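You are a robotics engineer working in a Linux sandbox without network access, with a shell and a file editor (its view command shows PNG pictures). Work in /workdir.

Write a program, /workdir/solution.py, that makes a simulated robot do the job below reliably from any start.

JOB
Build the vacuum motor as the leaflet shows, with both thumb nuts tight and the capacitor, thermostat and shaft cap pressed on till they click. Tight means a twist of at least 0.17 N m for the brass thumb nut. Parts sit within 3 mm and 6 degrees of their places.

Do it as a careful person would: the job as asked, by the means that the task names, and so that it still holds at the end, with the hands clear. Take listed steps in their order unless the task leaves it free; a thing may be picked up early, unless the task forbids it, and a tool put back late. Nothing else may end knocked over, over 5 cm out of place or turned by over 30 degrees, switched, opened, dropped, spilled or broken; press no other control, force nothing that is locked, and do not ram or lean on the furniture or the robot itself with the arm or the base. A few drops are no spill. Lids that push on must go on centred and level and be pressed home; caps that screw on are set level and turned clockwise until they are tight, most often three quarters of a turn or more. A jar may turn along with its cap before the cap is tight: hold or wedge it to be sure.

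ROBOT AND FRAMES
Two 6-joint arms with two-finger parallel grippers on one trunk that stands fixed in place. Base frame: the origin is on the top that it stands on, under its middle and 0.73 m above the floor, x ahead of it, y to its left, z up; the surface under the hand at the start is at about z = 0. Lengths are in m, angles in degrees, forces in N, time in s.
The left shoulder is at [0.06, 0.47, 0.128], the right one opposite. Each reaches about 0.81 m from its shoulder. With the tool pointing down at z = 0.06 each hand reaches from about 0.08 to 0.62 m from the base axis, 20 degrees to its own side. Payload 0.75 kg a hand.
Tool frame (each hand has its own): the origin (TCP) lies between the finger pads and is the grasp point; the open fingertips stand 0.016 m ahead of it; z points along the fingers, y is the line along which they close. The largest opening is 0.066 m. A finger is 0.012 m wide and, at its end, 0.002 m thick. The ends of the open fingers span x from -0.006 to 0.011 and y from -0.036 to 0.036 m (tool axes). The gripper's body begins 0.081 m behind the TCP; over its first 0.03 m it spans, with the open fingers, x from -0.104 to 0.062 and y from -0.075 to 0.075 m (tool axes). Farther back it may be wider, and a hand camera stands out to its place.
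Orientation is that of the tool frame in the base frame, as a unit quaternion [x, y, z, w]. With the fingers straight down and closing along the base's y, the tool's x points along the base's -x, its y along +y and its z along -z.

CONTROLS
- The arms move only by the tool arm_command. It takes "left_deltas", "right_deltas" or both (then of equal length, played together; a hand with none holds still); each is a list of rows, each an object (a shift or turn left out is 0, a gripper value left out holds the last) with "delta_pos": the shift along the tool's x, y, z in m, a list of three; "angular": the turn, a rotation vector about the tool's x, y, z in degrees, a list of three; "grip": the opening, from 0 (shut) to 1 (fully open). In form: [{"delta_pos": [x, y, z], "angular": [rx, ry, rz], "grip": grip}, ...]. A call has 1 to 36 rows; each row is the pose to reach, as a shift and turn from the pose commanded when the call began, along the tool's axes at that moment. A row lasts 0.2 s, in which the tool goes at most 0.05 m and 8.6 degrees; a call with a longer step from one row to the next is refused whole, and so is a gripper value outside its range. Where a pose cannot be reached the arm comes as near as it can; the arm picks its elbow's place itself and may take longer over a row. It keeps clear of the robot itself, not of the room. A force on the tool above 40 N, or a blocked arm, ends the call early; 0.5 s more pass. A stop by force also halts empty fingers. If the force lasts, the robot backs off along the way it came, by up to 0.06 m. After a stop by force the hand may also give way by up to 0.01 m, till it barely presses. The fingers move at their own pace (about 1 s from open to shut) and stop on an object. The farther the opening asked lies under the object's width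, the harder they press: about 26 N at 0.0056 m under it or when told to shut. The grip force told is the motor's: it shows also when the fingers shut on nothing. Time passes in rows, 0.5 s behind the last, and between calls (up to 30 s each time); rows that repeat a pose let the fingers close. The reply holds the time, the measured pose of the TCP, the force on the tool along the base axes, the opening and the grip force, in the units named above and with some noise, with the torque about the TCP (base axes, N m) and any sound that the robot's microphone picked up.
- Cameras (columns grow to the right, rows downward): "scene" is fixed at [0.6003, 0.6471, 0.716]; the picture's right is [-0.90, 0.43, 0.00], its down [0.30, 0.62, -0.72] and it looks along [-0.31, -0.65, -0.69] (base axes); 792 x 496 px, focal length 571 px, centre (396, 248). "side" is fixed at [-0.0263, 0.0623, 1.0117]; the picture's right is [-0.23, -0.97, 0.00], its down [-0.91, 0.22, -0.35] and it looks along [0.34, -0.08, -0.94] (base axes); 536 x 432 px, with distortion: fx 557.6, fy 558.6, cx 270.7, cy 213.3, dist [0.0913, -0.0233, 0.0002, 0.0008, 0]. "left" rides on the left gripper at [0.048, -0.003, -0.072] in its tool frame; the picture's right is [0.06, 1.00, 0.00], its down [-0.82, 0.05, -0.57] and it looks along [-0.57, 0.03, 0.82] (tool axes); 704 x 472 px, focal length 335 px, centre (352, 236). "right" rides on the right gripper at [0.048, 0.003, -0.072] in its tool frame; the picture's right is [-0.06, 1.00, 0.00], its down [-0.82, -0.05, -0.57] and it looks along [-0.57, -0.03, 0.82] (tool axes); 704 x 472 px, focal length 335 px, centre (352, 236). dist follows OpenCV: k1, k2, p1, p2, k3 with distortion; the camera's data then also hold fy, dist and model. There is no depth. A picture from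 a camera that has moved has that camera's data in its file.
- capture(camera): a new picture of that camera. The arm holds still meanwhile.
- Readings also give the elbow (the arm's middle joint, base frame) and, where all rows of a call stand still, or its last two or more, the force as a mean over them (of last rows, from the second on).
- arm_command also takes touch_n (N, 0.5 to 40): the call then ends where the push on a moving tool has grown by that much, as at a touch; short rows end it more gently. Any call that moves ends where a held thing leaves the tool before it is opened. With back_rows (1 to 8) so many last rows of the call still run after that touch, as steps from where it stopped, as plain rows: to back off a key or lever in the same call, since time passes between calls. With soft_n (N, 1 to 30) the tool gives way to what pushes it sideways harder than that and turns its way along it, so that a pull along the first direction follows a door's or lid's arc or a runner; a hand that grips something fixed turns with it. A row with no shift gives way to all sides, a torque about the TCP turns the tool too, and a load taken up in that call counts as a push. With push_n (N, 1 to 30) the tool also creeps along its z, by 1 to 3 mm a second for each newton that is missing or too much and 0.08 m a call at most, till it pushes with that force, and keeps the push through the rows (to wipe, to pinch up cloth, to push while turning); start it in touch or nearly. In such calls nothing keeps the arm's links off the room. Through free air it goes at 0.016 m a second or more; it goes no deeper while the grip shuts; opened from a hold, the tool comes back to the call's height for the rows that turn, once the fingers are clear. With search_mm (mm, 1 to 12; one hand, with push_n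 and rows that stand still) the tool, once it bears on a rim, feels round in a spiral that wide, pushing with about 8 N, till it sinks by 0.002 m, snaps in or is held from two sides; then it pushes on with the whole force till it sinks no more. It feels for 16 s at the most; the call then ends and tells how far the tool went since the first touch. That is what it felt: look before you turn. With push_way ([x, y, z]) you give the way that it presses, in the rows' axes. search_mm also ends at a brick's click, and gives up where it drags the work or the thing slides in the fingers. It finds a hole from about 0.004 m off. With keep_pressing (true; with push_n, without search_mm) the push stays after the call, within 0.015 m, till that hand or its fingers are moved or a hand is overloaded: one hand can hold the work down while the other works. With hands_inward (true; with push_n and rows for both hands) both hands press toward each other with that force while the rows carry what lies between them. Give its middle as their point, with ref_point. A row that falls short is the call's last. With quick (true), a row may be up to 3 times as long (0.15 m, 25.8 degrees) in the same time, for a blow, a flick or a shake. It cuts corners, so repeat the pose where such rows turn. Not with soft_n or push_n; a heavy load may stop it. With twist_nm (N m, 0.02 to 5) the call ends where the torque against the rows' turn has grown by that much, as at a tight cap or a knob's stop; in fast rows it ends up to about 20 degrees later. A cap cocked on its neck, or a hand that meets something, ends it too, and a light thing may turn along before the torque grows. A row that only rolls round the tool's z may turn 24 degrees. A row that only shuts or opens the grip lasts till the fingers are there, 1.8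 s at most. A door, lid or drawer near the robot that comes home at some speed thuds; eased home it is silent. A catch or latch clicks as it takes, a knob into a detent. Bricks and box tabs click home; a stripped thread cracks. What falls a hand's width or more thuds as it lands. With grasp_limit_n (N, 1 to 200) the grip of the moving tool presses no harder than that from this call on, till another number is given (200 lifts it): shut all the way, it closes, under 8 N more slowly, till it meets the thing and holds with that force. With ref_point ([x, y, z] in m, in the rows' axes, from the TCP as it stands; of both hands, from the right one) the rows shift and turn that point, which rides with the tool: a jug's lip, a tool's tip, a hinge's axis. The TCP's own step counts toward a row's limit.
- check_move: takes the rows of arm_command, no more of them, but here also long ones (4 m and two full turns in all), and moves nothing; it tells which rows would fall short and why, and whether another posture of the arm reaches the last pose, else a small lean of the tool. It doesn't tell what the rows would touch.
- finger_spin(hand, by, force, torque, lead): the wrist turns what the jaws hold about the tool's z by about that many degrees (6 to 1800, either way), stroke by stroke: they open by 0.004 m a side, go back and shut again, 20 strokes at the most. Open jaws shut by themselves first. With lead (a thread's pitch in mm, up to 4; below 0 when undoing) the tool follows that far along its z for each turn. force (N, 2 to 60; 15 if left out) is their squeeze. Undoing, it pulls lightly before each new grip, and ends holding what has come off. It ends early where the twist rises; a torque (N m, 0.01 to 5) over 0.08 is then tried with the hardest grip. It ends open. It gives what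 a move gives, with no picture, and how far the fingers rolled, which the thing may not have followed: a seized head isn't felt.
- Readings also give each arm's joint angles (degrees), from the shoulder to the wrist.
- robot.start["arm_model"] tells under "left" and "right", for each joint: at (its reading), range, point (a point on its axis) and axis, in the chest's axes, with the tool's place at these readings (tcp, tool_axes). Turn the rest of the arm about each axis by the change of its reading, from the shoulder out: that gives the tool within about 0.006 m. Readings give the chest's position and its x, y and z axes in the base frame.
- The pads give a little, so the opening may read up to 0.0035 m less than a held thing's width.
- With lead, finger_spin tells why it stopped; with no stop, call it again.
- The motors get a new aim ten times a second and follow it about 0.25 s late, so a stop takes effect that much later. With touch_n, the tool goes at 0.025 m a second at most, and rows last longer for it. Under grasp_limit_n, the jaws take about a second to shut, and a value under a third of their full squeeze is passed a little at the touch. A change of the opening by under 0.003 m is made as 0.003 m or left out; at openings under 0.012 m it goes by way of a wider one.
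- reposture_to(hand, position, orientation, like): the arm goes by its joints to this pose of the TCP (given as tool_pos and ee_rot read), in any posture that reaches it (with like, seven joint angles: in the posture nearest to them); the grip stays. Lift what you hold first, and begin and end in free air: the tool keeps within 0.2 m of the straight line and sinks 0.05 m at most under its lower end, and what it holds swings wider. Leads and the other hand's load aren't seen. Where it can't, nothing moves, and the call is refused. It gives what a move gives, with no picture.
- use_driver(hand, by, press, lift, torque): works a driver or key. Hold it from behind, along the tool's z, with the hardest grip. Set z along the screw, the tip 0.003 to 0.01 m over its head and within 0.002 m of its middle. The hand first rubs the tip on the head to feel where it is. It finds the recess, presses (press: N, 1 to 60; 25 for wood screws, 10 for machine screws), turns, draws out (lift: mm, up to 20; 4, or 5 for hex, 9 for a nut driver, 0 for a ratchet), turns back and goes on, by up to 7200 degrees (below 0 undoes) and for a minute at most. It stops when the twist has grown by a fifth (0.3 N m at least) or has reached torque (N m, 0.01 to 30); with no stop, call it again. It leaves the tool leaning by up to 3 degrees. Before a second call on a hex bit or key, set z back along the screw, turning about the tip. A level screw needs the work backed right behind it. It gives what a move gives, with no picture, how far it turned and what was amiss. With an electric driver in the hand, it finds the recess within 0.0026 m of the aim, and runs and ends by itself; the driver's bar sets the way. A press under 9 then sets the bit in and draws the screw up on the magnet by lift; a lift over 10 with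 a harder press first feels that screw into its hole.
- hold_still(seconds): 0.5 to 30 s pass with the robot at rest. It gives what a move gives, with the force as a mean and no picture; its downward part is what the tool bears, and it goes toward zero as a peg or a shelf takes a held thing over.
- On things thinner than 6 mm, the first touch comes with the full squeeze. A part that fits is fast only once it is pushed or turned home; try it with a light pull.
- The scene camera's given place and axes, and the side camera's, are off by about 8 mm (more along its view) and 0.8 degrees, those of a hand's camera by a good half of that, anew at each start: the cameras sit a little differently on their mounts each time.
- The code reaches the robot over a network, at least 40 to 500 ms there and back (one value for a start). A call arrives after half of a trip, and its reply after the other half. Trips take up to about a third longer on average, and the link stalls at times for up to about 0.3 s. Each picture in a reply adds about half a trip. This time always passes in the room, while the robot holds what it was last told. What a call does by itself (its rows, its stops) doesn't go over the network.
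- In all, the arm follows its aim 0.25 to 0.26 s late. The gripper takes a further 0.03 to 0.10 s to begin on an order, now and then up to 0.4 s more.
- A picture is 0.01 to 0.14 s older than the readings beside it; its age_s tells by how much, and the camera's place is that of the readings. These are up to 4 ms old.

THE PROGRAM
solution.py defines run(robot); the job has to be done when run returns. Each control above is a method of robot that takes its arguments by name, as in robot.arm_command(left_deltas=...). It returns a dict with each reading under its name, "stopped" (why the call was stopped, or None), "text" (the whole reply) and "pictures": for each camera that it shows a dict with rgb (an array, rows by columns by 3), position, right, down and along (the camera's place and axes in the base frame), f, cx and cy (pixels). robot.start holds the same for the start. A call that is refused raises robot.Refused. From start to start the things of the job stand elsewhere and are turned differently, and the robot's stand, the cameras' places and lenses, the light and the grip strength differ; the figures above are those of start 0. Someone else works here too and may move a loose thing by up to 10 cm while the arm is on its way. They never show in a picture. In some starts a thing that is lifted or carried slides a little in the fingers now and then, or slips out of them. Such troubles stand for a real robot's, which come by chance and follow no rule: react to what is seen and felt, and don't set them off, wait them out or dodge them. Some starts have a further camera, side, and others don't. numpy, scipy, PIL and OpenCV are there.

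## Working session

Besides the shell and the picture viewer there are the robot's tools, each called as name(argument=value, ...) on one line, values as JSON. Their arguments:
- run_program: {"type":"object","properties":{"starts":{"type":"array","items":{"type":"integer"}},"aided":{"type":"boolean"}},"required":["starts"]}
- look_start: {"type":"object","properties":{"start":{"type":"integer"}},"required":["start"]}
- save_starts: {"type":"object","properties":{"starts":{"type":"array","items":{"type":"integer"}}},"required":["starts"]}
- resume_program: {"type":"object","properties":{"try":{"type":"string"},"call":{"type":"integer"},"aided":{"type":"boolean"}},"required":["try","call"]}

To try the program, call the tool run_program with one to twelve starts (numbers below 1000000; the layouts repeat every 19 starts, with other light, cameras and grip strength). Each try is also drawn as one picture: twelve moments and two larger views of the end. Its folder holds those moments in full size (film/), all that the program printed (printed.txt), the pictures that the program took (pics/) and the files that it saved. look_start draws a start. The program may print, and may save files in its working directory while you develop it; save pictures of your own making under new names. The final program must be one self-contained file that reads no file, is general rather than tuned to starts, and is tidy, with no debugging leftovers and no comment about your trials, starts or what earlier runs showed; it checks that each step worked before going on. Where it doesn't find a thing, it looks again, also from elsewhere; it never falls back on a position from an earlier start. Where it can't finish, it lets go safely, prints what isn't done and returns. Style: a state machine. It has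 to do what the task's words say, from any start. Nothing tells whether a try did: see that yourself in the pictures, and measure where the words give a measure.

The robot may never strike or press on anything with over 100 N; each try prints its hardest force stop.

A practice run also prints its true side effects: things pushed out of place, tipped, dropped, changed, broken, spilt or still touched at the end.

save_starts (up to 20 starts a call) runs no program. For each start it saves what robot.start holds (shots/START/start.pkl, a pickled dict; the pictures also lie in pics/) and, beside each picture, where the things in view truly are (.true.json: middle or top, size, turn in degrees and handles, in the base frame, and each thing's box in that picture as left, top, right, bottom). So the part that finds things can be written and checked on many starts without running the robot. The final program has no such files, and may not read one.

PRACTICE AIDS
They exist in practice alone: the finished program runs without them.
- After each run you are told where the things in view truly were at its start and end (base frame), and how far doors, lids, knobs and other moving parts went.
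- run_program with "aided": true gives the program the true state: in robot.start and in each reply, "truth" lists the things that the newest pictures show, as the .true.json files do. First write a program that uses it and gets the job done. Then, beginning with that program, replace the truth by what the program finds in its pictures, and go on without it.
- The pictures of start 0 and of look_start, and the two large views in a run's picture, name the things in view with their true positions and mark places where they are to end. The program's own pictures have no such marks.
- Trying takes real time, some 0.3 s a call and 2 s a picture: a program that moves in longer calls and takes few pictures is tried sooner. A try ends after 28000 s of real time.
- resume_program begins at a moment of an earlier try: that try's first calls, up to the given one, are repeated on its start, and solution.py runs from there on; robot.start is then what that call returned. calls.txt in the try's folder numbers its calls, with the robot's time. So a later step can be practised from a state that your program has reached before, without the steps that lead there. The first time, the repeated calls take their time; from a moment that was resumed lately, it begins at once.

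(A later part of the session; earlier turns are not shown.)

```bash
cd /workdir && ls && wc -l src/* && cat build.sh && cat exp.py && cat harness.py
```

```text
__pycache__
an1.py
build.sh
cal1.pkl
col.pkl
crop.py
dbg
dbg.py
dev.py
ed.py
exp.py
fake.py
ff.sh
fric.pkl
harness.py
kin.py
lg.sh
meas.py
mfit.py
mon.txt
mont.py
obs.pkl
off.py
p1.py
p2.py
p3.py
p4.py
pics
plot.py
resume.txt
runs
shots
sm.sh
solution.py
src
src_bak_028
src_bak_030
src_bak_032
src_bak_036
src_bak_041
start0
t1.py
t10.py
t11.py
t12.py
t13.py
t14.py
t15.py
t16.py
t17.py
t18.py
t19.py
t2.py
t20.py
t21.py
t22.py
t23.py
t24.py
t25.py
t26.py
t27.py
t28.py
t29.py
t3.py
t30.py
t31.py
t32.py
t33.py
t34.py
t35.py
t4.py
t40.py
t41.py
t42.py
t43.py
t44.py
t45.py
t46.py
t47.py
t48.py
t49.py
t5.py
t50.py
t51.py
t52.py
t53.py
t54.py
t6.py
t60.py
t61.py
t62.py
t63.py
t7.py
t8.py
t9.py
v
why.py
    90 src/10_geom.py
   226 src/20_shape.py
    66 src/30_parts.py
    68 src/35_kinds.py
   219 src/40_see.py
   307 src/50_arm.py
   201 src/60_scene.py
   327 src/65_spot.py
   155 src/70_plan.py
    43 src/75_steps.py
   165 src/80_track.py
   436 src/90_job.py
  2303 total
#!/bin/bash
# build.sh [extra files]: concatenates src and extras into solution.py
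cd /workdir; cat src/*.py "$@" > solution.py; python3 -m py_compile solution.py && wc -l solution.py
def PREP(job): pass


# ======== DEV HARNESS
import pickle, io, os, time, traceback, json
np.set_printoptions(precision=1, suppress=True, linewidth=200)
class Proxy:
    def __init__(s, r, n=0): s._r, s.n, s.t, s.start, s.Refused = r, n, 0, r.start, r.Refused
    def __getattr__(s, k):
        f = getattr(s._r, k)
        def call(**kw):
            s.n += 1; out = f(**kw); s.t = out.get('t', s.t); s.last = out
            odd = [l for l in out['text'].split('\n') if not re.match(r't:|left_|right_|chest |(left|right) joints allow', l)]
            if k != 'capture' and (out.get('stopped') or odd): LOG('  !', k, out.get('stopped'), odd)
            return out
        return call
def _shared():
    d = {}
    for k, v in list(globals().items()):
        if isinstance(v, (Shape, Hull)) or (isinstance(v, type) and k[0].isupper() and v.__module__ == Job.__module__): d['g:' + k] = v
    for i, v in enumerate(RODS): d[f'r:{i}'] = v
    for k, v in KINDS.items(): d['k:' + k] = v
    for i, v in enumerate(STEPS): d[f's:{i}'] = v
    return d
def _new(cls): return cls.__new__(cls)
def snapshot(obj, path):
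    ids = {id(v): k for k, v in _shared().items()}; ids[id(_new)] = 'new'
    class P(pickle.Pickler):
        def persistent_id(s, o):
            if isinstance(o, Proxy): return 'robot'
            if isinstance(o, Picture): return 'none'
            return ids.get(id(o))
        def reducer_override(s, o):
            if id(type(o)) in ids and not isinstance(o, BaseException):
                st = dict(o.__dict__)
                if isinstance(o, Job): st['pictures'] = []
                if isinstance(o, Site): st.update(strains=None, choices=None, stances={}, obstacles=None)
                if isinstance(o, Arm): st['reply'] = {k: v for k, v in st['reply'].items() if k != 'pictures'}
                return _new, (type(o),), st
            return NotImplemented
    with open(path, 'wb') as f: P(f).dump(obj)
def unsnap(path, robot):
    d = {**_shared(), 'robot': robot, 'none': None, 'new': _new}
    class U(pickle.Unpickler):
        def persistent_load(s, k): return d[k]
    return U(open(path, 'rb')).load()
_log = []
def LOG(*a):
    with open('log.txt', 'a') as f: print(ROBOT.n, f'{ROBOT.t:.0f}s', *a, file=f)
def mm(v): return np.round(np.asarray(v) * 1e3, 1)
def show_pose(F): return f'{mm(F[:3,3])} {np.round(np.degrees(turn_vector(F[:3,:3])),1)}'
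def draw(picture, bodies, name):
    k = 2; im = cv2.resize(picture.rgb, None, fx=k, fy=k, interpolation=cv2.INTER_CUBIC)
    for j, (mem, fr, scr) in enumerate(bodies):
        P, T = visible_edges(picture, mem, fr, scr, limit=1500); uv = picture.project(apply(fr, P))
        for u, v in (uv[picture.in_view(uv)] + .5) * k - .5:
            cv2.circle(im, (int(round(u * 16)), int(round(v * 16))), 11, [(255, 0, 255), (0, 255, 255)][j % 2], -1, cv2.LINE_AA, 4)
    os.makedirs('dbg', exist_ok=True); cv2.imwrite(f'dbg/{name}.jpg', im[..., ::-1])
_fal = fit_and_learn; _drawn = [None, []]
def fit_and_learn(picture, members, predict, doubt, noise, **o):
    out = _fal(picture, members, predict, doubt, noise, **o)
    if len(doubt) < 30:
        if _drawn[0] is not picture: _drawn[:] = picture, []
        _drawn[1].append((members, out[0].frame, o.get('screens', ())))
        draw(picture, _drawn[1], f'{ROBOT.n:04d}_{picture.arm.name}')
        LOG(f'    fit {picture.arm.name[0]} n{len(members)} {out[0].score:.2f} shown {out[0].shown:.2f} d', mm(gap(predict(np.zeros(len(doubt))), out[0].frame)[:3]))
    return out
_exam = Job.examine
def examine(job, last):
    o = _exam(job, last); draw(o.view, [([(o.kind.shape, np.eye(4))], inverse(o.view.camera) @ o.frame, ())], f'{ROBOT.n:04d}_{o.view.arm.name}')
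    LOG(f'    seen {o.kind.name} q{o.quality:.2f} lead {o.lead:.2f} n{len(job.pictures)} at', mm(o.centre), 'moved', mm(o.centre - job.thing.centre), f'{o.kind.difference(o.frame, job.thing.frame):.0f}deg tilt {angle_between(o.frame[:3,2],Z):.0f}', f'mark {o.mark:.2f}' if o.mark else ''); return o
Job.examine = examine
def wrap_state(name):
    f = getattr(Job, name)
    def g(self):
        os.makedirs('snap', exist_ok=True); snapshot((self, name), f'snap/{ROBOT.n}.pkl') if not os.path.exists(f'snap/{ROBOT.n}.pkl') else None
        if STOP(self, name) or time.time() > LIMIT[0] or LIMIT[1] > 9: LOG('ABORT'); raise KeyboardInterrupt
        try: out = f(self)
        except (Trouble, ROBOT.Refused) as t: LIMIT[1] += 1; LOG('  TROUBLE', t); print('TROUBLE', ROBOT.n, self.todo[0].kind.name if self.todo else '', name, t); raise
        if name == 'screw':
            a = self.carry.arm; w = inverse(self.carry.goal) @ a.wrist_at(a.tool) @ shift(z=TIP[2]); LOG(f'   stroke sw{np.ptp(self.sweep):.0f} {self.turned:.0f} tips{mm(w[:3,3])} w{a.width*1e3:.1f} tw', *TW); TW.clear()
        if name == 'plan' and self.move: mv = self.move; LOG('  move', mv.arm.name, 'lean', mv.grasp.lean, mv.grasp.grip, f'cost {mv.cost:.1f}', 'goal' if mv.target is self.goal else mm(mv.end[:3, 3]))
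        return out
    g.__name__ = name; setattr(Job, name, g)
_glide, _press, _watch = Arm.glide, Arm.press, Job.watch
def state_of(a):
    r = a.reply; c = JOB.carry
    return (f"off {show_pose(c.offset)} " if c and c.members and c.arm is a else '') + f"F{r[a.name+'_contact_force']} M{r[a.name+'_moment']} w{a.width*1e3:.1f} {r['stopped'] or ''} {a.sounds or ''}"
def glide(a, goal, **o):
    out = _glide(a, goal, **o); g = gap(goal @ shift(*TIP), a.tool @ shift(*TIP))
    LOG('   glide', a.name[0], 'miss', mm(g[:3]), np.degrees(g[3:]).round(1), state_of(a)); return out
def press(a, goal, force, **o):
    out = _press(a, goal, force, **o); LOG('   press', force, state_of(a)); return out
def watch(job):
    out = _watch(job); c = job.carry; LOG('  WATCH', show_pose(c.offset), 'play', show_pose(c.play), 'held', show_pose(c.grasp.frame @ c.held)); return out
_send = Arm.send
def send(a, aims, grip=None):
    q0, a0, sag = a.joints.copy(), a.aim.copy(), a.lag.copy(); out = _send(a, aims, grip); r = a.reply
    with open('sends.pkl', 'ab') as f: pickle.dump((ROBOT.n, a.name, q0, a0, np.array(aims), a.joints.copy(), sag, r[a.name + '_contact_force'], r[a.name + '_moment'], ROBOT.t, out), f)
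    return out
Arm.send = send
TW = []
_grip = Arm.grip
def grip(a, o):
    b = a.tool; _grip(a, o)
    if o == 0 and JOB.move: LOG('   gripped miss', mm(gap(JOB.move.start @ JOB.move.grasp.frame @ shift(*TIP), a.tool @ shift(*TIP))[:3]), f'w{a.width*1e3:.1f}')
Arm.grip = grip
_shove, _shows, _check, _pot = Arm.shove, Scene.shows, Carry.check, print_on_top
_send2 = Arm.send
def send2(a, aims, grip=None):
    _send2(a, aims, grip)
    if JOB.released and JOB.sweep is not None and len(aims) > 1 and grip is None and JOB.carry and a.width < .023: TW.append(f'{a.twist*100:.0f}')
Arm.send = send2
def shove(a, goal): _shove(a, goal); LOG('   shove', state_of(a))
_fit = fit; _last = [None]
def fit(*a, **o): _last[0] = (_fit(*a, **o), a); return _last[0][0]
def shows(sc, picture, shape, seat):
    out = _shows(sc, picture, shape, seat); f, a = _last[0]
    if len(a[1]) == 1:
        _drawn[1].append((a[1], f.frame, a[4])); draw(picture, _drawn[1], f'{ROBOT.n:04d}_{picture.arm.name}')
        LOG(f'  SHOWS {picture.arm.name[0]} {out} {f.score:.2f} shown {f.shown:.2f}', show_pose(inverse(a[2] @ shift(*shape.centre)) @ f.frame @ shift(*shape.centre)))
    else: LOG(f'  SHOWS {picture.arm.name[0]} no motor {f.score:.2f} shown {f.shown:.2f}')
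    return out
def check(c, picture):
    before = c.held; _check(c, picture); LOG('  CHECK held', show_pose(c.grasp.frame @ c.held), f'w{c.arm.width*1e3:.1f}', 'SLID' if np.linalg.norm(gap(before @ shift(*c.kind.shape.centre), c.held @ shift(*c.kind.shape.centre))[:3]) > 0.0025 else '')
Arm.shove, Scene.shows, Carry.check = shove, shows, check
Arm.glide, Arm.press, Job.watch = glide, press, watch
def STOP(job, name): return False
def PREP(job): pass
LIMIT = [time.time() + 130 * 60, 0]
def run(robot):
    global ROBOT, JOB
    src = open('/workdir/src/90_job.py').read().split('--- states', 1)[1]
    names = set(re.findall(r'def (\w+)\(self\):', src)) & (set(re.findall(r'self\.(\w+)\b(?!\()', open('/workdir/src/90_job.py').read())) | {'survey'})
    for name in names: wrap_state(name)
    try:
        if robot.start['t'] > 0.5:
            d, n = open('/workdir/resume.txt').read().split(); ROBOT = Proxy(robot, int(n))
            job, state = unsnap(f'/workdir/runs/{d}/snap/{n}.pkl', ROBOT)
        else:
            ROBOT = Proxy(robot); job, state = Job(ROBOT), 'survey'
        for a in job.arms: vars(a).setdefault('lag', np.zeros(6)); vars(a).setdefault('burden', 0); vars(a).setdefault('skew', np.zeros(6)); vars(a).setdefault('told', a.forward(a.joints))
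        JOB = job; PREP(job)
        job.run(getattr(job, state))
    except KeyboardInterrupt: pass
    except Exception: LOG(traceback.format_exc()); print(traceback.format_exc()[-400:])
    print('calls', ROBOT.n, 't', ROBOT.t)
```

```bash
cd /workdir && cat src/50_arm*
```

```text
# ---------------------------------------------------------------- the hand's shape, in its tool frame

OPENING = 0.066
TIP = np.array([2.5, 0, 17]) * MM
FINGER_SECTIONS = [(17.6, -2.5, 7.5, 0, 2), (-25, -17.5, 21, 4, 22), (-47, -27, 33, 6, 27), (-75, -17, 26, 8, 27)]


def corners(xs, ys, zs):
    return np.array([(x, y, z) for x in xs for y in ys for z in zs], float) * MM


FINGER = [Hull(np.vstack([corners((x0, x1), (y0, y1), [z]) for z, x0, x1, y0, y1 in FINGER_SECTIONS[i:i + 2]])) for i in range(3)]
WHOLE_FINGER = Hull(np.vstack([piece.points for piece in FINGER]))
BODY = [Hull(points) for points in (
    corners((-17, 26), (-77, 77), (-103, -73)), corners((25, 64), (-10, 10), (-92, -71)),
    corners((-36, 28), (-28, 28), (-150, -80)), corners((-36, 36), (-36, 36), (-265, -150)),
    np.vstack([corners([x], (-27, 27), [z]) for x, z in
               ((-98, -101), (-114, -130), (-70, -148), (-52, -116), (-30, -115), (-30, -140))]))]


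def fingers_at(opening):
    """The pieces of both fingers, each with its place in the tool frame."""
    return [(piece, np.diag([1, side, 1, 1]) @ shift(y=opening / 2)) for piece in FINGER for side in SIDES]


def hand_at(tool, opening):
    return [(piece, tool @ place) for piece, place in fingers_at(opening)] + [(piece, tool) for piece in BODY]


@functools.lru_cache(maxsize=64)
def hand_corners(opening):
    return np.vstack([apply(place, piece.points) for piece, place in fingers_at(opening)]), np.vstack([piece.points for piece in BODY])


def hand_distances(points, tool, opening):
    """How far the nearest of the points lie from the fingers and from the body of a hand at that pose."""
    x, y, z = local = tool[:3, :3].T @ (points - tool[:3, 3]).T
    low, high = (z < 0.04) & (abs(x) < 0.05) & (abs(y) < opening / 2 + 0.045), (z < -0.04) & (abs(y) < 0.11) & (x < 0.1)
    fingers = WHOLE_FINGER.distances(np.array([x[low], abs(y[low]) - opening / 2, z[low]])).min(initial=0.04)
    local = local[:, high]
    return np.array([fingers, min(piece.distances(local).min(initial=0.04) for piece in BODY)])


def finger_edges(opening):
    lines = []
    for side in SIDES:
        def at(x, y, z):
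            return x, side * (opening / MM / 2 + y), z
        lines += [(at(-2.3, -0.3, 16), at(7.4, -0.3, 16)), (at(-2.3, -0.3, 16), at(-19.8, 4.6, -32.5)),
                  (at(7.4, 1.7, 16), at(14, 15.8, -16.5))]
    return Wire(*lines)


def tool_axes(lean, towards, roll=0):
    """The fingers point down, leant towards a heading; with no roll the camera is under the hand."""
    return about(Z, towards) @ about(Y, 180 - lean) @ about(Z, roll)


# ---------------------------------------------------------------- the arms

class Trouble(Exception):
    """A step went wrong in a way that a new look may mend."""


class Slip(Trouble):
    """The fingers lost their hold."""


class Arm:
    """One arm. Joint angles are in degrees as the motors read them; tool poses are true ones."""

    LOWEST = np.array([-165, -95, 25, -150, 14, -168.0])
    HIGHEST = np.array([165, 66, 168, 150, 121, 168.0])
    LOADS = np.array([[0, 0, 0], [1, 0.45, 0.12], [0, 1, 0.3], [0, 0, 0], [0, 0, 1], [0, 0, 0]])
    SAG, SAG_BY_LOAD = np.array([[0, -0.18, 0.1, 0, 0, 0], [0, -0.88, -0.63, 0, -0.15, 0]])
    FRICTION, FRICTION_BY_LOAD = np.array([[0.24, 0.32, 0.42, 0.2, 0.2, 0.18], [0, 0.51, 0, 0, 0.08, 0]])
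    STIFFNESS = np.array([63, 250, 280, 43, 75, 9.0])
    ERROR_SPREAD = np.r_[0.9, 0.8, 0.9, 2.2, 1.6, 2.1, [0.45] * 6, 1.3, 0.7, 1.0, [0.3] * 3]
    MIDDLE = np.array([0, 0, 80, 0, 85, 0])

    def __init__(self, robot, name):
        self.robot, self.name = robot, name
        model = robot.start["arm_model"][name]
        points = np.array(model["point"])
        upper = points[3] - points[1]
        self.shoulder = np.round(points[1] + robot.start["chest position"], 3)
        self.side = np.sign(self.shoulder[1])
        self.lengths = np.linalg.norm([upper, points[5] - points[3], model["tcp"] - points[5]], axis=1)
        self.bend = model["at"][3] - angle_between(upper, points[5] - points[3])
        self.errors, self.skew, self.sounds, self.burden = np.zeros(len(self.ERROR_SPREAD)), np.zeros(6), [], 0
        self.read(robot.start)
        self.lose_aim()
        self.mount = self.nominal_mount = inverse(self.forward(self.joints)) @ Picture(robot.start["pictures"][name]).read

    def forward(self, joints):
        waist, shoulder, elbow, twist, pitch, roll = np.moveaxis(joints, -1, 0)
        base = about(Z, waist)
        fore = base @ about(Y, shoulder + elbow)
        axes = fore @ about(Z, twist) @ about(Y, pitch) @ about(Z, roll)
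        links = np.stack([(base @ about(Y, shoulder + self.bend))[..., 2], fore[..., 2], axes[..., 2]], -1)
        return pose(axes, self.shoulder + links @ self.lengths)

    def backward(self, frames):
        """Joint angles for one pose or many; a pose beyond reach gives an elbow below its limit."""
        upper, fore, hand = self.lengths
        wrist = frames[..., :3, 3] - hand * frames[..., :3, 2] - self.shoulder
        reach = np.linalg.norm(wrist, axis=-1)
        waist, slant = np.arctan2(wrist[..., 1], wrist[..., 0]), np.arccos(wrist[..., 2] / reach)
        back = np.arccos(np.clip((upper ** 2 + reach ** 2 - fore ** 2) / (2 * upper * reach), -1, 1))
        ahead = np.arccos(np.clip((fore ** 2 + reach ** 2 - upper ** 2) / (2 * fore * reach), -1, 1))
        arm = about(Z, np.degrees(waist)) @ about(Y, np.degrees(slant + ahead))
        rest = np.swapaxes(arm, -1, -2) @ frames[..., :3, :3]
        angles = [waist, slant - back, back + ahead, np.arctan2(rest[..., 1, 2], rest[..., 0, 2]),
                  np.arccos(np.clip(rest[..., 2, 2], -1, 1)), np.arctan2(rest[..., 2, 1], -rest[..., 2, 0])]
        return np.degrees(np.stack(angles, -1)) + [0, -self.bend, self.bend, 0, 0, 0]

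    def spare(self, joints):
        """How many degrees the joints stay inside their limits."""
        return np.minimum(joints - self.LOWEST, self.HIGHEST - joints).min(-1)

    def tool_at(self, joints, errors=None):
        """The true pose: the joints' readings are off in zero and in scale, and the hand sits a little askew."""
        errors = self.errors if errors is None else errors
        true = joints + errors[:6] + errors[6:12] * np.radians(joints - self.MIDDLE)
        return self.forward(true) @ pose(turn(np.radians(errors[15:])), errors[12:15] * MM)

    def wrist_at(self, tool):
        """The frame whose z is the axis of the wrist's roll, for a tool pose."""
        return tool @ inverse(pose(turn(np.radians(self.errors[15:])), self.errors[12:15] * MM))

    def joints_for(self, tool, rounds=3):
        joints = self.backward(tool)
        for _ in range(rounds):
            joints = self.backward(tool @ inverse(self.tool_at(joints)) @ self.forward(joints))
        return joints

    def reaches(self, tool, margin=0.0):
        return self.spare(self.joints_for(tool)) > margin

    def within_reach(self, tool):
        """The pose, leant about the fingertips if the arm does not reach it as it is."""
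        tip = apply(tool, TIP)
        axis = unit(np.cross(tip - self.shoulder, Z))
        leant = (shift(*tip) @ pose(about(axis, way * lean)) @ shift(*-tip) @ tool for lean in np.arange(0, 15, 0.5) for way in SIDES)
        return next((each for each in leant if self.reaches(each, -3)), tool)

    @property
    def tool(self):
        return self.tool_at(self.joints)

    def cloud(self, tool=None):
        """Points on the hand and the forearm."""
        tool = self.tool if tool is None else tool
        waist, shoulder = self.joints_for(tool)[:2]
        elbow = self.shoulder + self.lengths[0] * (about(Z, waist) @ about(Y, shoulder + self.bend))[:, 2]
        wrist = tool[:3, 3] - self.lengths[2] * tool[:3, 2]
        forearm = apply(pose(swing(Z, elbow - wrist), wrist), post(0, 0, 0.04, 0, self.lengths[1]))
        return np.vstack([apply(place, piece.cloud) for piece, place in hand_at(tool, self.width)] + [forearm])

    def read(self, reply):
        axes = Rotation.from_quat(reply[f"{self.name}_ee_rot"]).as_matrix()
        self.told = pose(axes, reply[f"{self.name}_tool_pos"])
        self.joints = self.backward(nudge(self.told, self.skew))
        self.width = reply[f"{self.name}_width"]
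        self.reply = reply
        self.sounds += re.findall("snap|click|pop", "".join(re.findall("heard:.*", reply["text"])))

    @property
    def clicked(self):
        return self.sounds[-1:] in (["snap"], ["click"])

    def aim_for(self, joints, way=0, push=0):
        """The aim that brings the joints to rest at these readings, coming from a direction, and then pushes down."""
        frame = self.forward(joints)
        slopes = np.sin(np.radians([joints[1] + self.bend, joints[1] + joints[2]]))
        loads = self.LOADS @ [*slopes, frame[:3, 2] @ about(Z, joints[0])[:, 0]]
        rises = (self.forward(joints + 0.01 * np.eye(6))[:, 2, 3] - frame[2, 3]) / math.radians(0.01)
        sag = self.SAG + self.SAG_BY_LOAD * loads + np.degrees((self.burden - push) * rises / self.STIFFNESS)
        return joints + sag + self.lag + way * (self.FRICTION + self.FRICTION_BY_LOAD * abs(loads))

    def jump(self, tool):
        """Goes through free air to a pose in such a way that the commanded pose is known afterwards."""
        aim = self.aim_for(self.joints_for(tool))
        frame = self.forward(aim)
        self.read(self.robot.reposture_to(hand=self.name, position=frame[:3, 3].tolist(), like=np.insert(aim, 2, 0).tolist(),
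                                          orientation=Rotation.from_matrix(frame[:3, :3]).as_quat().tolist()))
        self.aim = aim

    def lose_aim(self):
        """After a stop the commanded pose is not known: it is taken to lie where the joints rest."""
        self.lag = np.zeros(6)
        self.aim = self.aim_for(self.joints)

    def send(self, aims, grips=None):
        """Plays joint aims as rows, with one opening or one for each."""
        grips = np.broadcast_to(grips, len(aims))
        for first in range(0, len(aims), 36):
            back = inverse(self.forward(self.aim))
            rows = []
            for aim, grip in zip(aims[first:first + 36], grips[first:]):
                step = back @ self.forward(aim)
                rows.append({"delta_pos": step[:3, 3].tolist(), "angular": np.degrees(turn_vector(step[:3, :3])).tolist()})
                if grip is not None:
                    rows[-1]["grip"] = float(np.clip(grip / OPENING, 0, 1))
            self.read(self.robot.arm_command(**{f"{self.name}_deltas": rows}))
            self.aim = aim
            if self.reply["stopped"] or "out of reach" in self.reply["text"]:
                self.lose_aim()
                raise Slip("the part slipped") if "left the tool" in self.reply["text"] else Trouble("the arm was stopped")

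    def rows_between(self, start, end, pace):
        samples = [self.forward(start + share * (end - start)) for share in np.linspace(0, 1, 9)]
        steps = np.array([gap(a, b) for a, b in zip(samples, samples[1:])])
        shifts, turns = (8 * np.linalg.norm(part, axis=1).max() for part in (steps[:, :3], steps[:, 3:]))
        count = math.ceil(max(shifts / pace, math.degrees(turns) / 7.8, abs(end - start).max() / 14, 1))
        return [start + (end - start) * (row + 1) / count for row in range(count)]

    def follow(self, path, pace=0.04, grip=None, free=True):
        """Goes through joint readings. What they fall short by in free air is made up for in the next moves near by."""
        aims, aim, at = [], self.aim, self.joints
        for joints in path:
            way = np.clip((joints - at) / 0.1, -1, 1)
            taut = self.aim_for(at, way)
            self.lag = self.lag * np.exp(-abs(joints - at) / 12)
            if abs(taut - aim).max() > 0.3:
                aims += self.rows_between(aim, taut, 0.04)
                aim = taut
            aims += self.rows_between(aim, self.aim_for(joints, way), pace)
            aim, at = aims[-1], joints
        self.send(aims + [aim], grip)
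        if free:
            self.lag = self.lag + (0.45 if pace < 0.02 else 0.2) * (path[-1] - self.joints)

    def line(self, goal):
        """Joint readings along the straight way to a pose."""
        start = self.tool
        step = gap(start, goal)
        count = math.ceil(max(np.linalg.norm(step[:3]) / 0.015, np.linalg.norm(step[3:]) / 0.1, 1))
        path = [self.joints_for(nudge(start, step * (k + 1) / count)) for k in range(count)]
        if min(self.spare(joints) for joints in path) < -6 or abs(np.diff([self.joints] + path, axis=0)).max() > 40:
            raise Trouble("the way is out of reach")
        return path

    def glide(self, goal, **options):
        self.follow(self.line(goal), **options)

    def shove(self, depth):
        """Moves the aim further down."""
        aim = self.aim + self.joints_for(shift(z=-depth) @ self.tool) - self.joints
        self.send(self.rows_between(self.aim, aim, 0.003) + [aim])

    def press(self, goal, force, rows=4):
        """Aims at a pose, and beyond it by as much as makes the joints push straight down with a force."""
        aim = self.aim_for(self.joints_for(goal), push=force)
        self.send(self.rows_between(self.aim, aim, 0.004) + [aim] * rows)

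    def relax(self):
        """Stops pressing and bearing."""
        self.burden = 0
        self.send(self.rows_between(self.aim, self.aim_for(self.joints), 0.02))

    def grip(self, opening):
        self.send([self.aim], opening)

    def rolled(self, aim, roll):
        """Rows that roll the wrist alone from an aim to an angle."""
        return list(np.linspace(aim, np.r_[aim[:5], roll], math.ceil(abs(roll - aim[5]) / 22) + 1)[1:])

    def regrip(self, roll, opening):
        """Lets go, rolls to an angle and grips again."""
        back = [self.aim] + self.rolled(self.aim, roll)
        self.send(back + back[-1:], [opening] * len(back) + [0])

    @property
    def twist(self):
        """The torque against a clockwise turn, with the wrist's own friction in it."""
        return -self.tool[:3, 2] @ self.reply[f"{self.name}_moment"]

    def look(self):
        """Takes a picture. The camera's place and the tool's readings disagree a little, which later readings are rid of."""
        picture = Picture(self.robot.capture(camera=self.name)["pictures"][self.name], self)
        frame = picture.read @ inverse(self.nominal_mount)
        self.skew = self.skew + 0.8 * (gap(self.told, frame) - self.skew)
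        picture.joints = self.joints = self.backward(frame)
        picture.width = self.width
        return self.mask_fingers(picture)

    def mask_fingers(self, picture):
        picture.free[:] = 1
        for piece, place in fingers_at(picture.width):
            pixels = picture.project(apply(inverse(self.mount) @ place, piece.points))
            cv2.fillConvexPoly(picture.free, cv2.convexHull(np.round(pixels).astype(np.int32)), 0)
        picture.free = cv2.erode(picture.free, np.ones((5, 5), np.uint8))
        return picture

    def find_fingers(self, pictures):
        """Finds how the camera sits on the hand from the fingers, which stay sharp in a blend of pictures."""
        blend = Picture({**pictures[0].data, "rgb": np.mean([picture.rgb for picture in pictures], 0)})
        fingers, expected = [(finger_edges(pictures[0].width), np.eye(4))], inverse(self.nominal_mount)
        found = max((fit(blend, fingers, expected, certainty((5, 5, 10), 0.4), slide=45, start=shift(z=depth * MM) @ expected)
                     for depth in range(-21, 25, 3)), key=lambda found: found.score)
        self.mount = inverse(found.frame)
        for picture in pictures:
            self.mask_fingers(picture)
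        return found.score
```

```bash
cd /workdir && cat src/90_job*
```

```text
# ---------------------------------------------------------------- the job

SURVEY = [(0.24, 0.42, 0.22, -10), (0.37, 0.40, 0.22, -5), (0.37, 0.22, 0.235, 3), (0.33, 0.07, 0.235, 7),
          (0.22, 0.05, 0.235, 0), (0.12, 0.07, 0.23, 0), (0.11, 0.24, 0.22, -5), (0.24, 0.24, 0.225, -10)]
HOUSING_VIEWS = [(0.28, 12, 0, 0), (0.25, 22, 0, 85), (0.25, 28, 50, 0), (0.34, 42, 0, 0), (0.25, 28, -50, 0),
                 (0.25, 22, 0, -85), (0.23, 32, 0, -150)]
ATTEMPTS, MOST_PECKS = 6, 18


class Job:
    """The state machine: each state is a method that returns the next one. Trouble in any state leads to recover."""

    def __init__(self, robot):
        self.robot = robot
        self.arms = [Arm(robot, name) for name in ("left", "right")]
        self.scene = Scene(self.arms)
        self.todo, self.unseen, self.troubles = list(STEPS), [], []
        self.thing = self.goal = self.move = self.carry = self.seat = self.sweep = None
        self.gates, self.pictures, self.released = [], [], False
        self.tours = self.moves = self.pecks = self.turned = self.twist = 0

    def run(self, state):
        while state:
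            try:
                state = state()
            except (Trouble, self.robot.Refused) as trouble:
                self.troubles.append(str(trouble))
                state = self.recover if len(self.troubles) < ATTEMPTS + 3 else self.report

    @property
    def step(self):
        return self.todo[0]

    # ------------------------------------------------------------ going and looking

    def go(self, arm, tool, opening=OPENING):
        """Takes a hand, with what it holds, through free air to a pose; returns False if there is no way."""
        carry = self.carry if self.carry and self.carry.arm is arm else None
        load = carry and (carry.kind.shape, carry.held)
        legs = self.scene.route(arm, tool, carry.grasp.width if carry else max(opening, arm.width), load)
        for leg in legs or ():
            arm.follow(leg, 0.03 if carry else 0.04, None if carry else opening)
        return legs is not None

    def park(self, arm):
        home = pose(tool_axes(0, 0), (0.25, arm.side * 0.42, 0.25))
        if np.linalg.norm(gap(arm.tool, home)[:3]) > 0.03 and not self.go(arm, home):
            arm.glide(arm.within_reach(shift(z=0.03) @ arm.tool), pace=0.015)
            if not self.go(arm, home):
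                raise Trouble("there is no way to the arm's resting place")

    def view(self, arm, tools):
        """A picture from the first of the poses that the hand can get to, or None."""
        obstacles = self.scene.obstacles()
        for tool in tools:
            if arm.reaches(tool) and min(self.scene.clearance(tool, OPENING, obstacles)) > 0.02 and self.go(arm, tool):
                return arm.look()
        return None

    def tour(self, arm):
        """Pictures of the arm's half of the bench; no two tours take them from the same places."""
        aside = 0.03 * about(Z, 137.5 * self.tours)[:, 0] * (self.tours > 0)
        turned = 20 * math.sin(2 * self.tours)
        pictures = [self.view(arm, [pose(tool_axes(lean, turned), aside + (x, arm.side * y, z + up)) for up in (0, 0.025, 0.05)])
                    for x, y, z, lean in SURVEY]
        return [picture for picture in pictures if picture]

    def take_stock(self, pictures):
        """Finds the loose parts in pictures; returns whether all are there."""
        stock = {kind: sum(step.kind is kind for step in self.todo) if kind.grips else 1 for kind in KINDS.values()}
        self.scene.things = [Thing(seen.kind, seen.frame, seen.slant) for seen in spot(pictures, self.scene, stock)]
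        return sum(bool(thing.kind.grips) for thing in self.scene.things) == len(self.todo)

    def side_view(self, arm, thing, others):
        """Keeps a picture of a thing from a new side; returns whether there was a way to take it."""
        scene, known = self.scene, [thing.centre - picture.camera[:3, 3] for picture in self.pictures + others]
        cloud = apply(thing.frame, thing.kind.shape.cloud[::9])
        picture = self.view(arm, lookout(scene, arm, cloud, scene.bodies(), scene.obstacles(), known)[:6])
        self.pictures += [picture] if picture else []
        return picture is not None

    def update(self, found):
        self.scene.things.remove(self.thing)
        self.thing = Thing(found.kind, found.frame, found.slant, found.mark)
        self.scene.things.append(self.thing)

    def examine(self, last):
        """The part as the close pictures show it; its exact place is taken from the last that has all of it in view."""
        scene, thing, pictures = self.scene, self.thing, self.pictures + last
        seen = spot(pictures, scene, {thing.kind: 1}, thing)
        clearest = seen and max((last or pictures)[::-1], key=lambda picture: min(share_in_view(picture, seen[0]), 0.9))
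        found = seen and sharpened(seen[0], with_odds(clearest, scene))
        if not found or found.quality < 0.3:
            raise Trouble("the part is not where it was")
        found.lead = seen[0].lead
        if thing.kind.shape is CAPACITOR:
            found.mark = thing.mark * (thing.frame[:3, 2] @ found.frame[:3, 2]) + sum(print_on_top(each, scene, found) for each in pictures)
            if found.mark < 0:
                found.frame, found.mark = found.frame @ thing.kind.over, -found.mark
        return found

    def watch(self):
        """Looks at the held part and its goal with both hands."""
        carry = self.carry
        carry.drift(0.3)
        own, other = carry.arm.look(), self.scene.other(carry.arm).look()
        carry.check(own)
        if not any([carry.watch(own), carry.watch(other)]):
            raise Trouble("the motor is not where it was")

    def let_go(self, opening, rise):
        arm, self.carry = self.carry.arm, None
        arm.relax()
        arm.grip(opening)
        arm.glide(arm.within_reach(shift(z=rise) @ arm.tool), pace=0.015)

    def lay(self, site, frame):
        """Leaves the held part on the bench."""
        carry, arm = self.carry, self.carry.arm
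        if not self.go(arm, shift(z=0.035) @ carry.tool_for(frame, carry.grasp.frame)):
            raise Trouble("there is no way to the part's resting place")
        carry.check(arm.look())
        tool = carry.tool_for(frame)
        arm.glide(shift(z=0.008) @ tool, pace=0.01)
        arm.glide(shift(z=-0.004) @ tool, pace=0.004, free=False)
        self.thing, self.pictures = Thing(carry.kind, carry.part, mark=self.thing.mark), []
        self.scene.things.append(self.thing)
        self.let_go(site.opening(carry.grasp), site.rise)

    # ------------------------------------------------------------ states: finding

    def survey(self):
        """Looks over the bench with both hands, and learns the arms' errors from views of the housing."""
        scene, overview, close_ups = self.scene, [], []
        for arm in self.arms[::-1]:
            arm.jump(pose(tool_axes(10, -arm.side * 30), (0.28, arm.side * 0.3, 0.27)))
            self.park(arm)
        for arm in self.arms:
            pictures = self.tour(arm)
            arm.find_fingers(pictures)
            overview += pictures
            deck = find_deck(overview, scene) if scene.housing is None else apply(scene.housing, DECK * MM * Z)
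            for distance, lean, aside, roll in HOUSING_VIEWS:
                axes = tool_axes(lean, heading(deck - arm.shoulder) + arm.side * aside, arm.side * roll)
                picture = self.view(arm, [viewpoint(arm, deck, distance, axes)])
                if picture:
                    close_ups.append(picture)
                    if scene.housing is None:
                        scene.put_housing(sight_housing(picture, scene, deck))
            self.park(arm)
        self.tours += 1
        if scene.calibrate([copy.copy(picture) for picture in close_ups]) < 6:
            self.scene = Scene(self.arms)
            raise Trouble("the housing was not found")
        scene.mat = find_mat(overview)
        return self.choose if self.take_stock(overview) else self.search

    def search(self):
        """Looks over the bench anew, a second time from other places if a part is missing."""
        pictures = []
        for _ in range(2):
            for arm in self.arms:
                pictures += self.tour(arm)
                self.park(arm)
            self.tours += 1
            self.scene.find_motor(pictures)
            if self.take_stock(pictures):
                break
        kind = self.step.kind
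        if self.released and sum(thing.kind is kind for thing in self.scene.things) < sum(step.kind is kind for step in self.todo):
            if self.step.ending == "screw" and self.twist < math.inf:
                return self.revisit
            self.unseen.append(kind.name)
            return self.tick_off
        self.released = False
        return self.choose

    # ------------------------------------------------------------ states: fetching

    def choose(self):
        """Picks the part for the next step."""
        goal = apply(self.scene.housing @ self.step.place, np.zeros(3))
        things = [thing for thing in self.scene.things if thing.kind is self.step.kind]
        if not things:
            raise Trouble("the part was not found")
        self.thing = min(things, key=lambda thing: np.linalg.norm(thing.centre - goal))
        self.pictures, self.moves, self.turned, self.twist = [], 0, 0, 0
        return self.plan

    def plan(self):
        """Plans the part's next move: to the motor, or to a place where it can be taken with a better grasp."""
        self.goal, self.moves = self.step.site(self.scene, self.thing), self.moves + 1
        self.move = next_move(self.scene, self.thing, self.goal, 0.4 * self.moves)
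        if self.move is None and self.pictures or self.moves > 10:
            raise Trouble("no grasp was found")
        return self.approach if self.move else self.study

    def study(self):
        """Looks from two sides at a part that seems to lie so that it cannot be taken."""
        arm = min(self.arms, key=lambda arm: np.linalg.norm(self.thing.centre - arm.shoulder))
        self.park(self.scene.other(arm))
        if not any([self.side_view(arm, self.thing, []) for _ in range(2)]):
            raise Trouble("there is no way to the part")
        self.update(self.examine([]))
        return self.plan

    def approach(self):
        """Looks at the part from near by and from over it, and from the sides while its pose is in doubt."""
        scene, move, thing, arm = self.scene, self.move, self.thing, self.move.arm
        self.park(scene.other(arm))
        over = shift(z=move.source.rise) @ move.start @ move.grasp.frame
        near = self.view(arm, [viewpoint(arm, thing.centre, away + thing.kind.shape.radius, over[:3, :3]) for away in (0.15, 0.2)])
        if not self.go(arm, over):
            raise Trouble("there is no way to the part")
        last = [picture for picture in (near, arm.look()) if picture]
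        found = self.examine(last)
        while len(self.pictures) < 3 and (found.lead < 0.15 or not (self.pictures or alike(found, thing)) or not found.marked):
            if not self.side_view(arm, found, last):
                break
            found = self.examine(last)
        self.update(found)
        start = thing.kind.nearest_twin(found.frame, move.start)
        if np.linalg.norm(found.centre - thing.centre) > 0.008 or np.linalg.norm(gap(start, move.start)[3:]) > 0.12:
            return self.plan
        if np.linalg.norm(gap(arm.tool, over)[:3]) > 0.02 and not self.go(arm, over):
            raise Trouble("there is no way to the part")
        move.start = start
        return self.grasp

    def grasp(self):
        """Takes the part, lifts it and looks how it sits in the fingers."""
        move, arm = self.move, self.move.arm
        tool = move.start @ move.grasp.frame
        up = unit(Z - tool[2, 1] * tool[:3, 1])
        arm.glide(shift(*up * 0.025) @ tool, grip=move.source.opening(move.grasp))
        arm.glide(shift(*up * 0.008) @ tool, pace=0.008)
        arm.glide(tool, pace=0.005, free=False)
        arm.relax()
        arm.grip(0)
        self.scene.things.remove(self.thing)
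        self.carry, arm.burden = Carry(self.scene, move), self.thing.kind.weight
        self.carry.held[:3, 3] += (apply(inverse(arm.tool) @ tool, TIP) - TIP) * [1, 0, 1]
        arm.glide(shift(z=0.035) @ tool, pace=0.01)
        self.carry.check(arm.look())
        return self.bring if move.target is self.goal else self.put_down

    def put_down(self):
        """Leaves the part where it can be taken with a better grasp."""
        self.lay(self.move.target, self.move.end)
        return self.plan

    # ------------------------------------------------------------ states: fitting

    def bring(self):
        """Holds the part over its place, and the other hand's camera beside it."""
        scene, move, carry, step = self.scene, self.move, self.carry, self.step
        arm, helper = move.arm, scene.other(move.arm)
        self.seat, self.gates, self.pecks = shift(z=-step.drop) @ inverse(scene.housing) @ move.end, list(step.gates), 0
        height, mates = self.gates[0]
        carry.aim_at(shift(z=height) @ self.seat, mates)
        if not self.go(arm, shift(z=HOVER) @ carry.tool_for(carry.goal, move.grasp.frame)):
            raise Trouble("there is no way to the motor")
        lowest = shift(z=-HOVER - height) @ arm.tool
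        obstacles = np.vstack([scene.obstacles(), arm.cloud(), arm.cloud(lowest), apply(carry.part, carry.kind.shape.cloud)])
        target = apply(carry.goal, post(0, 0, 0.008, 0.002, 0.015))
        views = lookout(scene, helper, target, hand_at(arm.tool, move.grasp.width) + scene.bodies(), obstacles,
                        [target.mean(0) - (arm.tool @ arm.mount)[:3, 3]])
        for tool in views[:8]:
            if self.go(helper, tool):
                break
        return self.insert

    def insert(self):
        """Takes the part through its next gate; where it meets a rim, tries places round about."""
        carry, arm = self.carry, self.carry.arm
        height, mates = self.gates[0]
        carry.aim_at(shift(z=height) @ self.seat, mates)
        self.watch()
        arm.glide(carry.tool_at(0.010), pace=0.008)
        self.watch()
        for attempt in range(MOST_PECKS - self.pecks):
            aside = 0.0005 * math.sqrt(attempt) * about(Z, 137.5 * self.pecks)[:2, 0]
            arm.glide(carry.tool_at(0.004, aside), pace=0.004)
            if carry.sink(-0.004, aside, 0.0018):
                del self.gates[0]
                return self.insert if self.gates else self.lower
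            self.pecks += 1
            arm.glide(carry.tool_at(0.010, aside), pace=0.008, free=False)
            if attempt % 3 == 2:
                carry.aim_at(carry.place, mates if attempt % 2 else [])
                self.watch()
        raise Trouble("the part does not go in")

    def lower(self):
        """Takes the part down to its seat, or a nut to the start of its thread."""
        carry, arm, step = self.carry, self.carry.arm, self.step
        aside, slack = carry.offset[:2, 3], 0.006 if step.ending == "click" else 0.005
        bottom = -THREAD_START - 0.002 if step.ending == "screw" else step.drop - step.gates[-1][0] - 0.002
        for attempt in range(6):
            stages = np.arange(bottom, carry.offset[2, 3] - 0.004, 0.015)[:0:-1]
            if all(carry.sink(stage, aside, 0.004) for stage in stages) and carry.sink(bottom, aside, slack):
                return {"rest": self.release, "click": self.click, "screw": self.centre}[step.ending]
            if carry.offset[2, 3] > -0.007:
                self.gates, self.pecks = step.gates[-1:], self.pecks + 3
                arm.glide(carry.tool_at(0.010, aside), pace=0.008, free=False)
                return self.insert
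            aside = aside / 2 + 0.001 * about(Z, 137.5 * attempt)[:2, 0]
            arm.glide(carry.tool_at(min(carry.offset[2, 3] + 0.006, -0.005), aside), pace=0.004, free=False)
            self.watch()
        raise Trouble("the part sticks on its way down")

    def click(self):
        """Presses harder and harder until the part is heard to click."""
        carry, arm = self.carry, self.carry.arm
        for force in (12, 17, 22, 27, 32, 36):
            if not arm.clicked:
                arm.press(carry.tool_at(-self.step.gates[-1][0], carry.offset[:2, 3]), force)
        if not arm.clicked:
            raise Trouble("the part does not click")
        return self.release

    def centre(self):
        """Sets the open hand round the nut, with the wrist's axis on that of the stud."""
        carry, arm = self.carry, self.carry.arm
        arm.relax()
        self.released = True
        arm.grip(carry.grasp.width + ELBOWROOM)
        for attempt in range(5):
            carry.drift(1)
            if not carry.watch(arm.look()):
                raise Trouble("the motor is not where it was")
            tool = shift(z=-0.001) @ carry.coaxial()
            miss = gap(arm.tool @ shift(*TIP), tool @ shift(*TIP))
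            if attempt == 4 or np.linalg.norm(miss[:2]) < 0.002 and abs(miss[2]) < 0.004 and np.linalg.norm(miss[3:]) < 0.03:
                break
            arm.glide(tool, pace=0.003)
            arm.relax()
        self.sweep = carry.sweep(carry.grasp.width + ELBOWROOM)
        if np.ptp(self.sweep) < 20:
            raise Trouble("there is no room to turn the nut")
        return self.screw

    def screw(self):
        """Turns the nut on by some sweeps of the wrist; towards the end in steps that get smaller as the twist grows."""
        arm, width, (start, end) = self.carry.arm, self.carry.grasp.width, self.sweep
        for _ in range(3):
            arm.regrip(start, width + ELBOWROOM)
            while arm.aim[5] < end - 1:
                if arm.width < width - 0.0035:
                    raise Trouble("the nut is not between the fingers")
                before, step = self.twist, end - arm.aim[5]
                if self.turned > FREE_TURNING or before > SNUG_TWIST:
                    step = min(70 * (FULL_TWIST + 0.06 - before), 21, step)
                rows = arm.rolled(arm.aim, arm.aim[5] + step)
                arm.send(rows + rows[-1:] * (1 if before < SNUG_TWIST else 5))
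                self.twist, self.turned = max(arm.twist, before - 0.02), self.turned + step
                if before > SNUG_TWIST and arm.twist > (LEAST_TWIST if before > LEAST_TWIST else FULL_TWIST):
                    self.twist = math.inf
                    return self.release
        if self.turned > MOST_TURNING:
            raise Trouble("the nut does not get tight")
        return self.centre

    def revisit(self):
        """Takes the hand back to a nut that is on its stud but not tight."""
        scene, move = self.scene, self.move
        if not self.go(move.arm, shift(z=0.03) @ scene.housing @ self.seat @ move.grasp.frame, move.grasp.width + 0.01):
            raise Trouble("there is no way to the nut")
        self.carry, self.turned = Carry(scene, move), min(self.turned, FREE_TURNING + 1)
        self.carry.aim_at(shift(z=self.step.gates[0][0]) @ self.seat, [])
        return self.centre

    def release(self):
        self.released = True
        self.let_go(self.goal.opening(self.move.grasp), self.goal.rise)
        return self.inspect

    def inspect(self):
        """Checks that the part sits in its place, from further places if it is not seen at once."""
        scene, shape, arm = self.scene, self.step.kind.shape, self.move.arm
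        if any([scene.shows(each.look(), shape, self.seat) for each in self.arms]):
            return self.tick_off
        self.park(scene.other(arm))
        views = lookout(scene, arm, apply(scene.housing @ self.seat, shape.cloud[::9]), scene.bodies(), scene.obstacles())
        for first in (0, 6, 12):
            picture = self.view(arm, views[first:first + 6])
            if picture and scene.shows(picture, shape, self.seat):
                return self.tick_off
        raise Trouble("the part is not seen in its place")

    def tick_off(self):
        self.scene.built.append((self.todo.pop(0).kind.shape, self.seat))
        self.scene.failed.clear()
        self.troubles, self.released = [], False
        for arm in self.arms:
            arm.sounds.clear()
        return self.choose if self.todo else self.retire

    # ------------------------------------------------------------ states: mending and ending

    def recover(self):
        """Gets the hands out of the work, lays back what is held, and starts the step afresh with a new look."""
        carry, move = self.carry, self.move
        if move:
            self.scene.failed.append((move.arm, move.grasp))
        if carry and (self.released or not carry.holds or len(self.troubles) > ATTEMPTS):
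            self.let_go(min(carry.grasp.width + 0.008, OPENING), carry.way_up(self.step) + 0.03)
        elif carry:
            carry.arm.glide(shift(z=carry.way_up(self.step)) @ carry.arm.tool, pace=0.008, free=False)
            self.park(self.scene.other(carry.arm))
            self.lay(move.source, move.start)
        for arm in self.arms:
            self.park(arm)
            arm.jump(arm.tool)
            arm.sounds.clear()
        return self.report if len(self.troubles) >= ATTEMPTS else self.survey if self.scene.housing is None else self.search

    def retire(self):
        for arm in self.arms:
            self.park(arm)
        return self.report

    def report(self):
        if self.todo:
            print(f"Stopped, since {self.troubles[-1]}. Not fitted: {', '.join(step.kind.name for step in self.todo)}.")
        else:
            print("The motor is built.")
        if self.unseen:
            print(f"Fitted, but not seen in place afterwards: {', '.join(self.unseen)}.")


def run(robot):
    job = Job(robot)
    job.run(job.survey)
```

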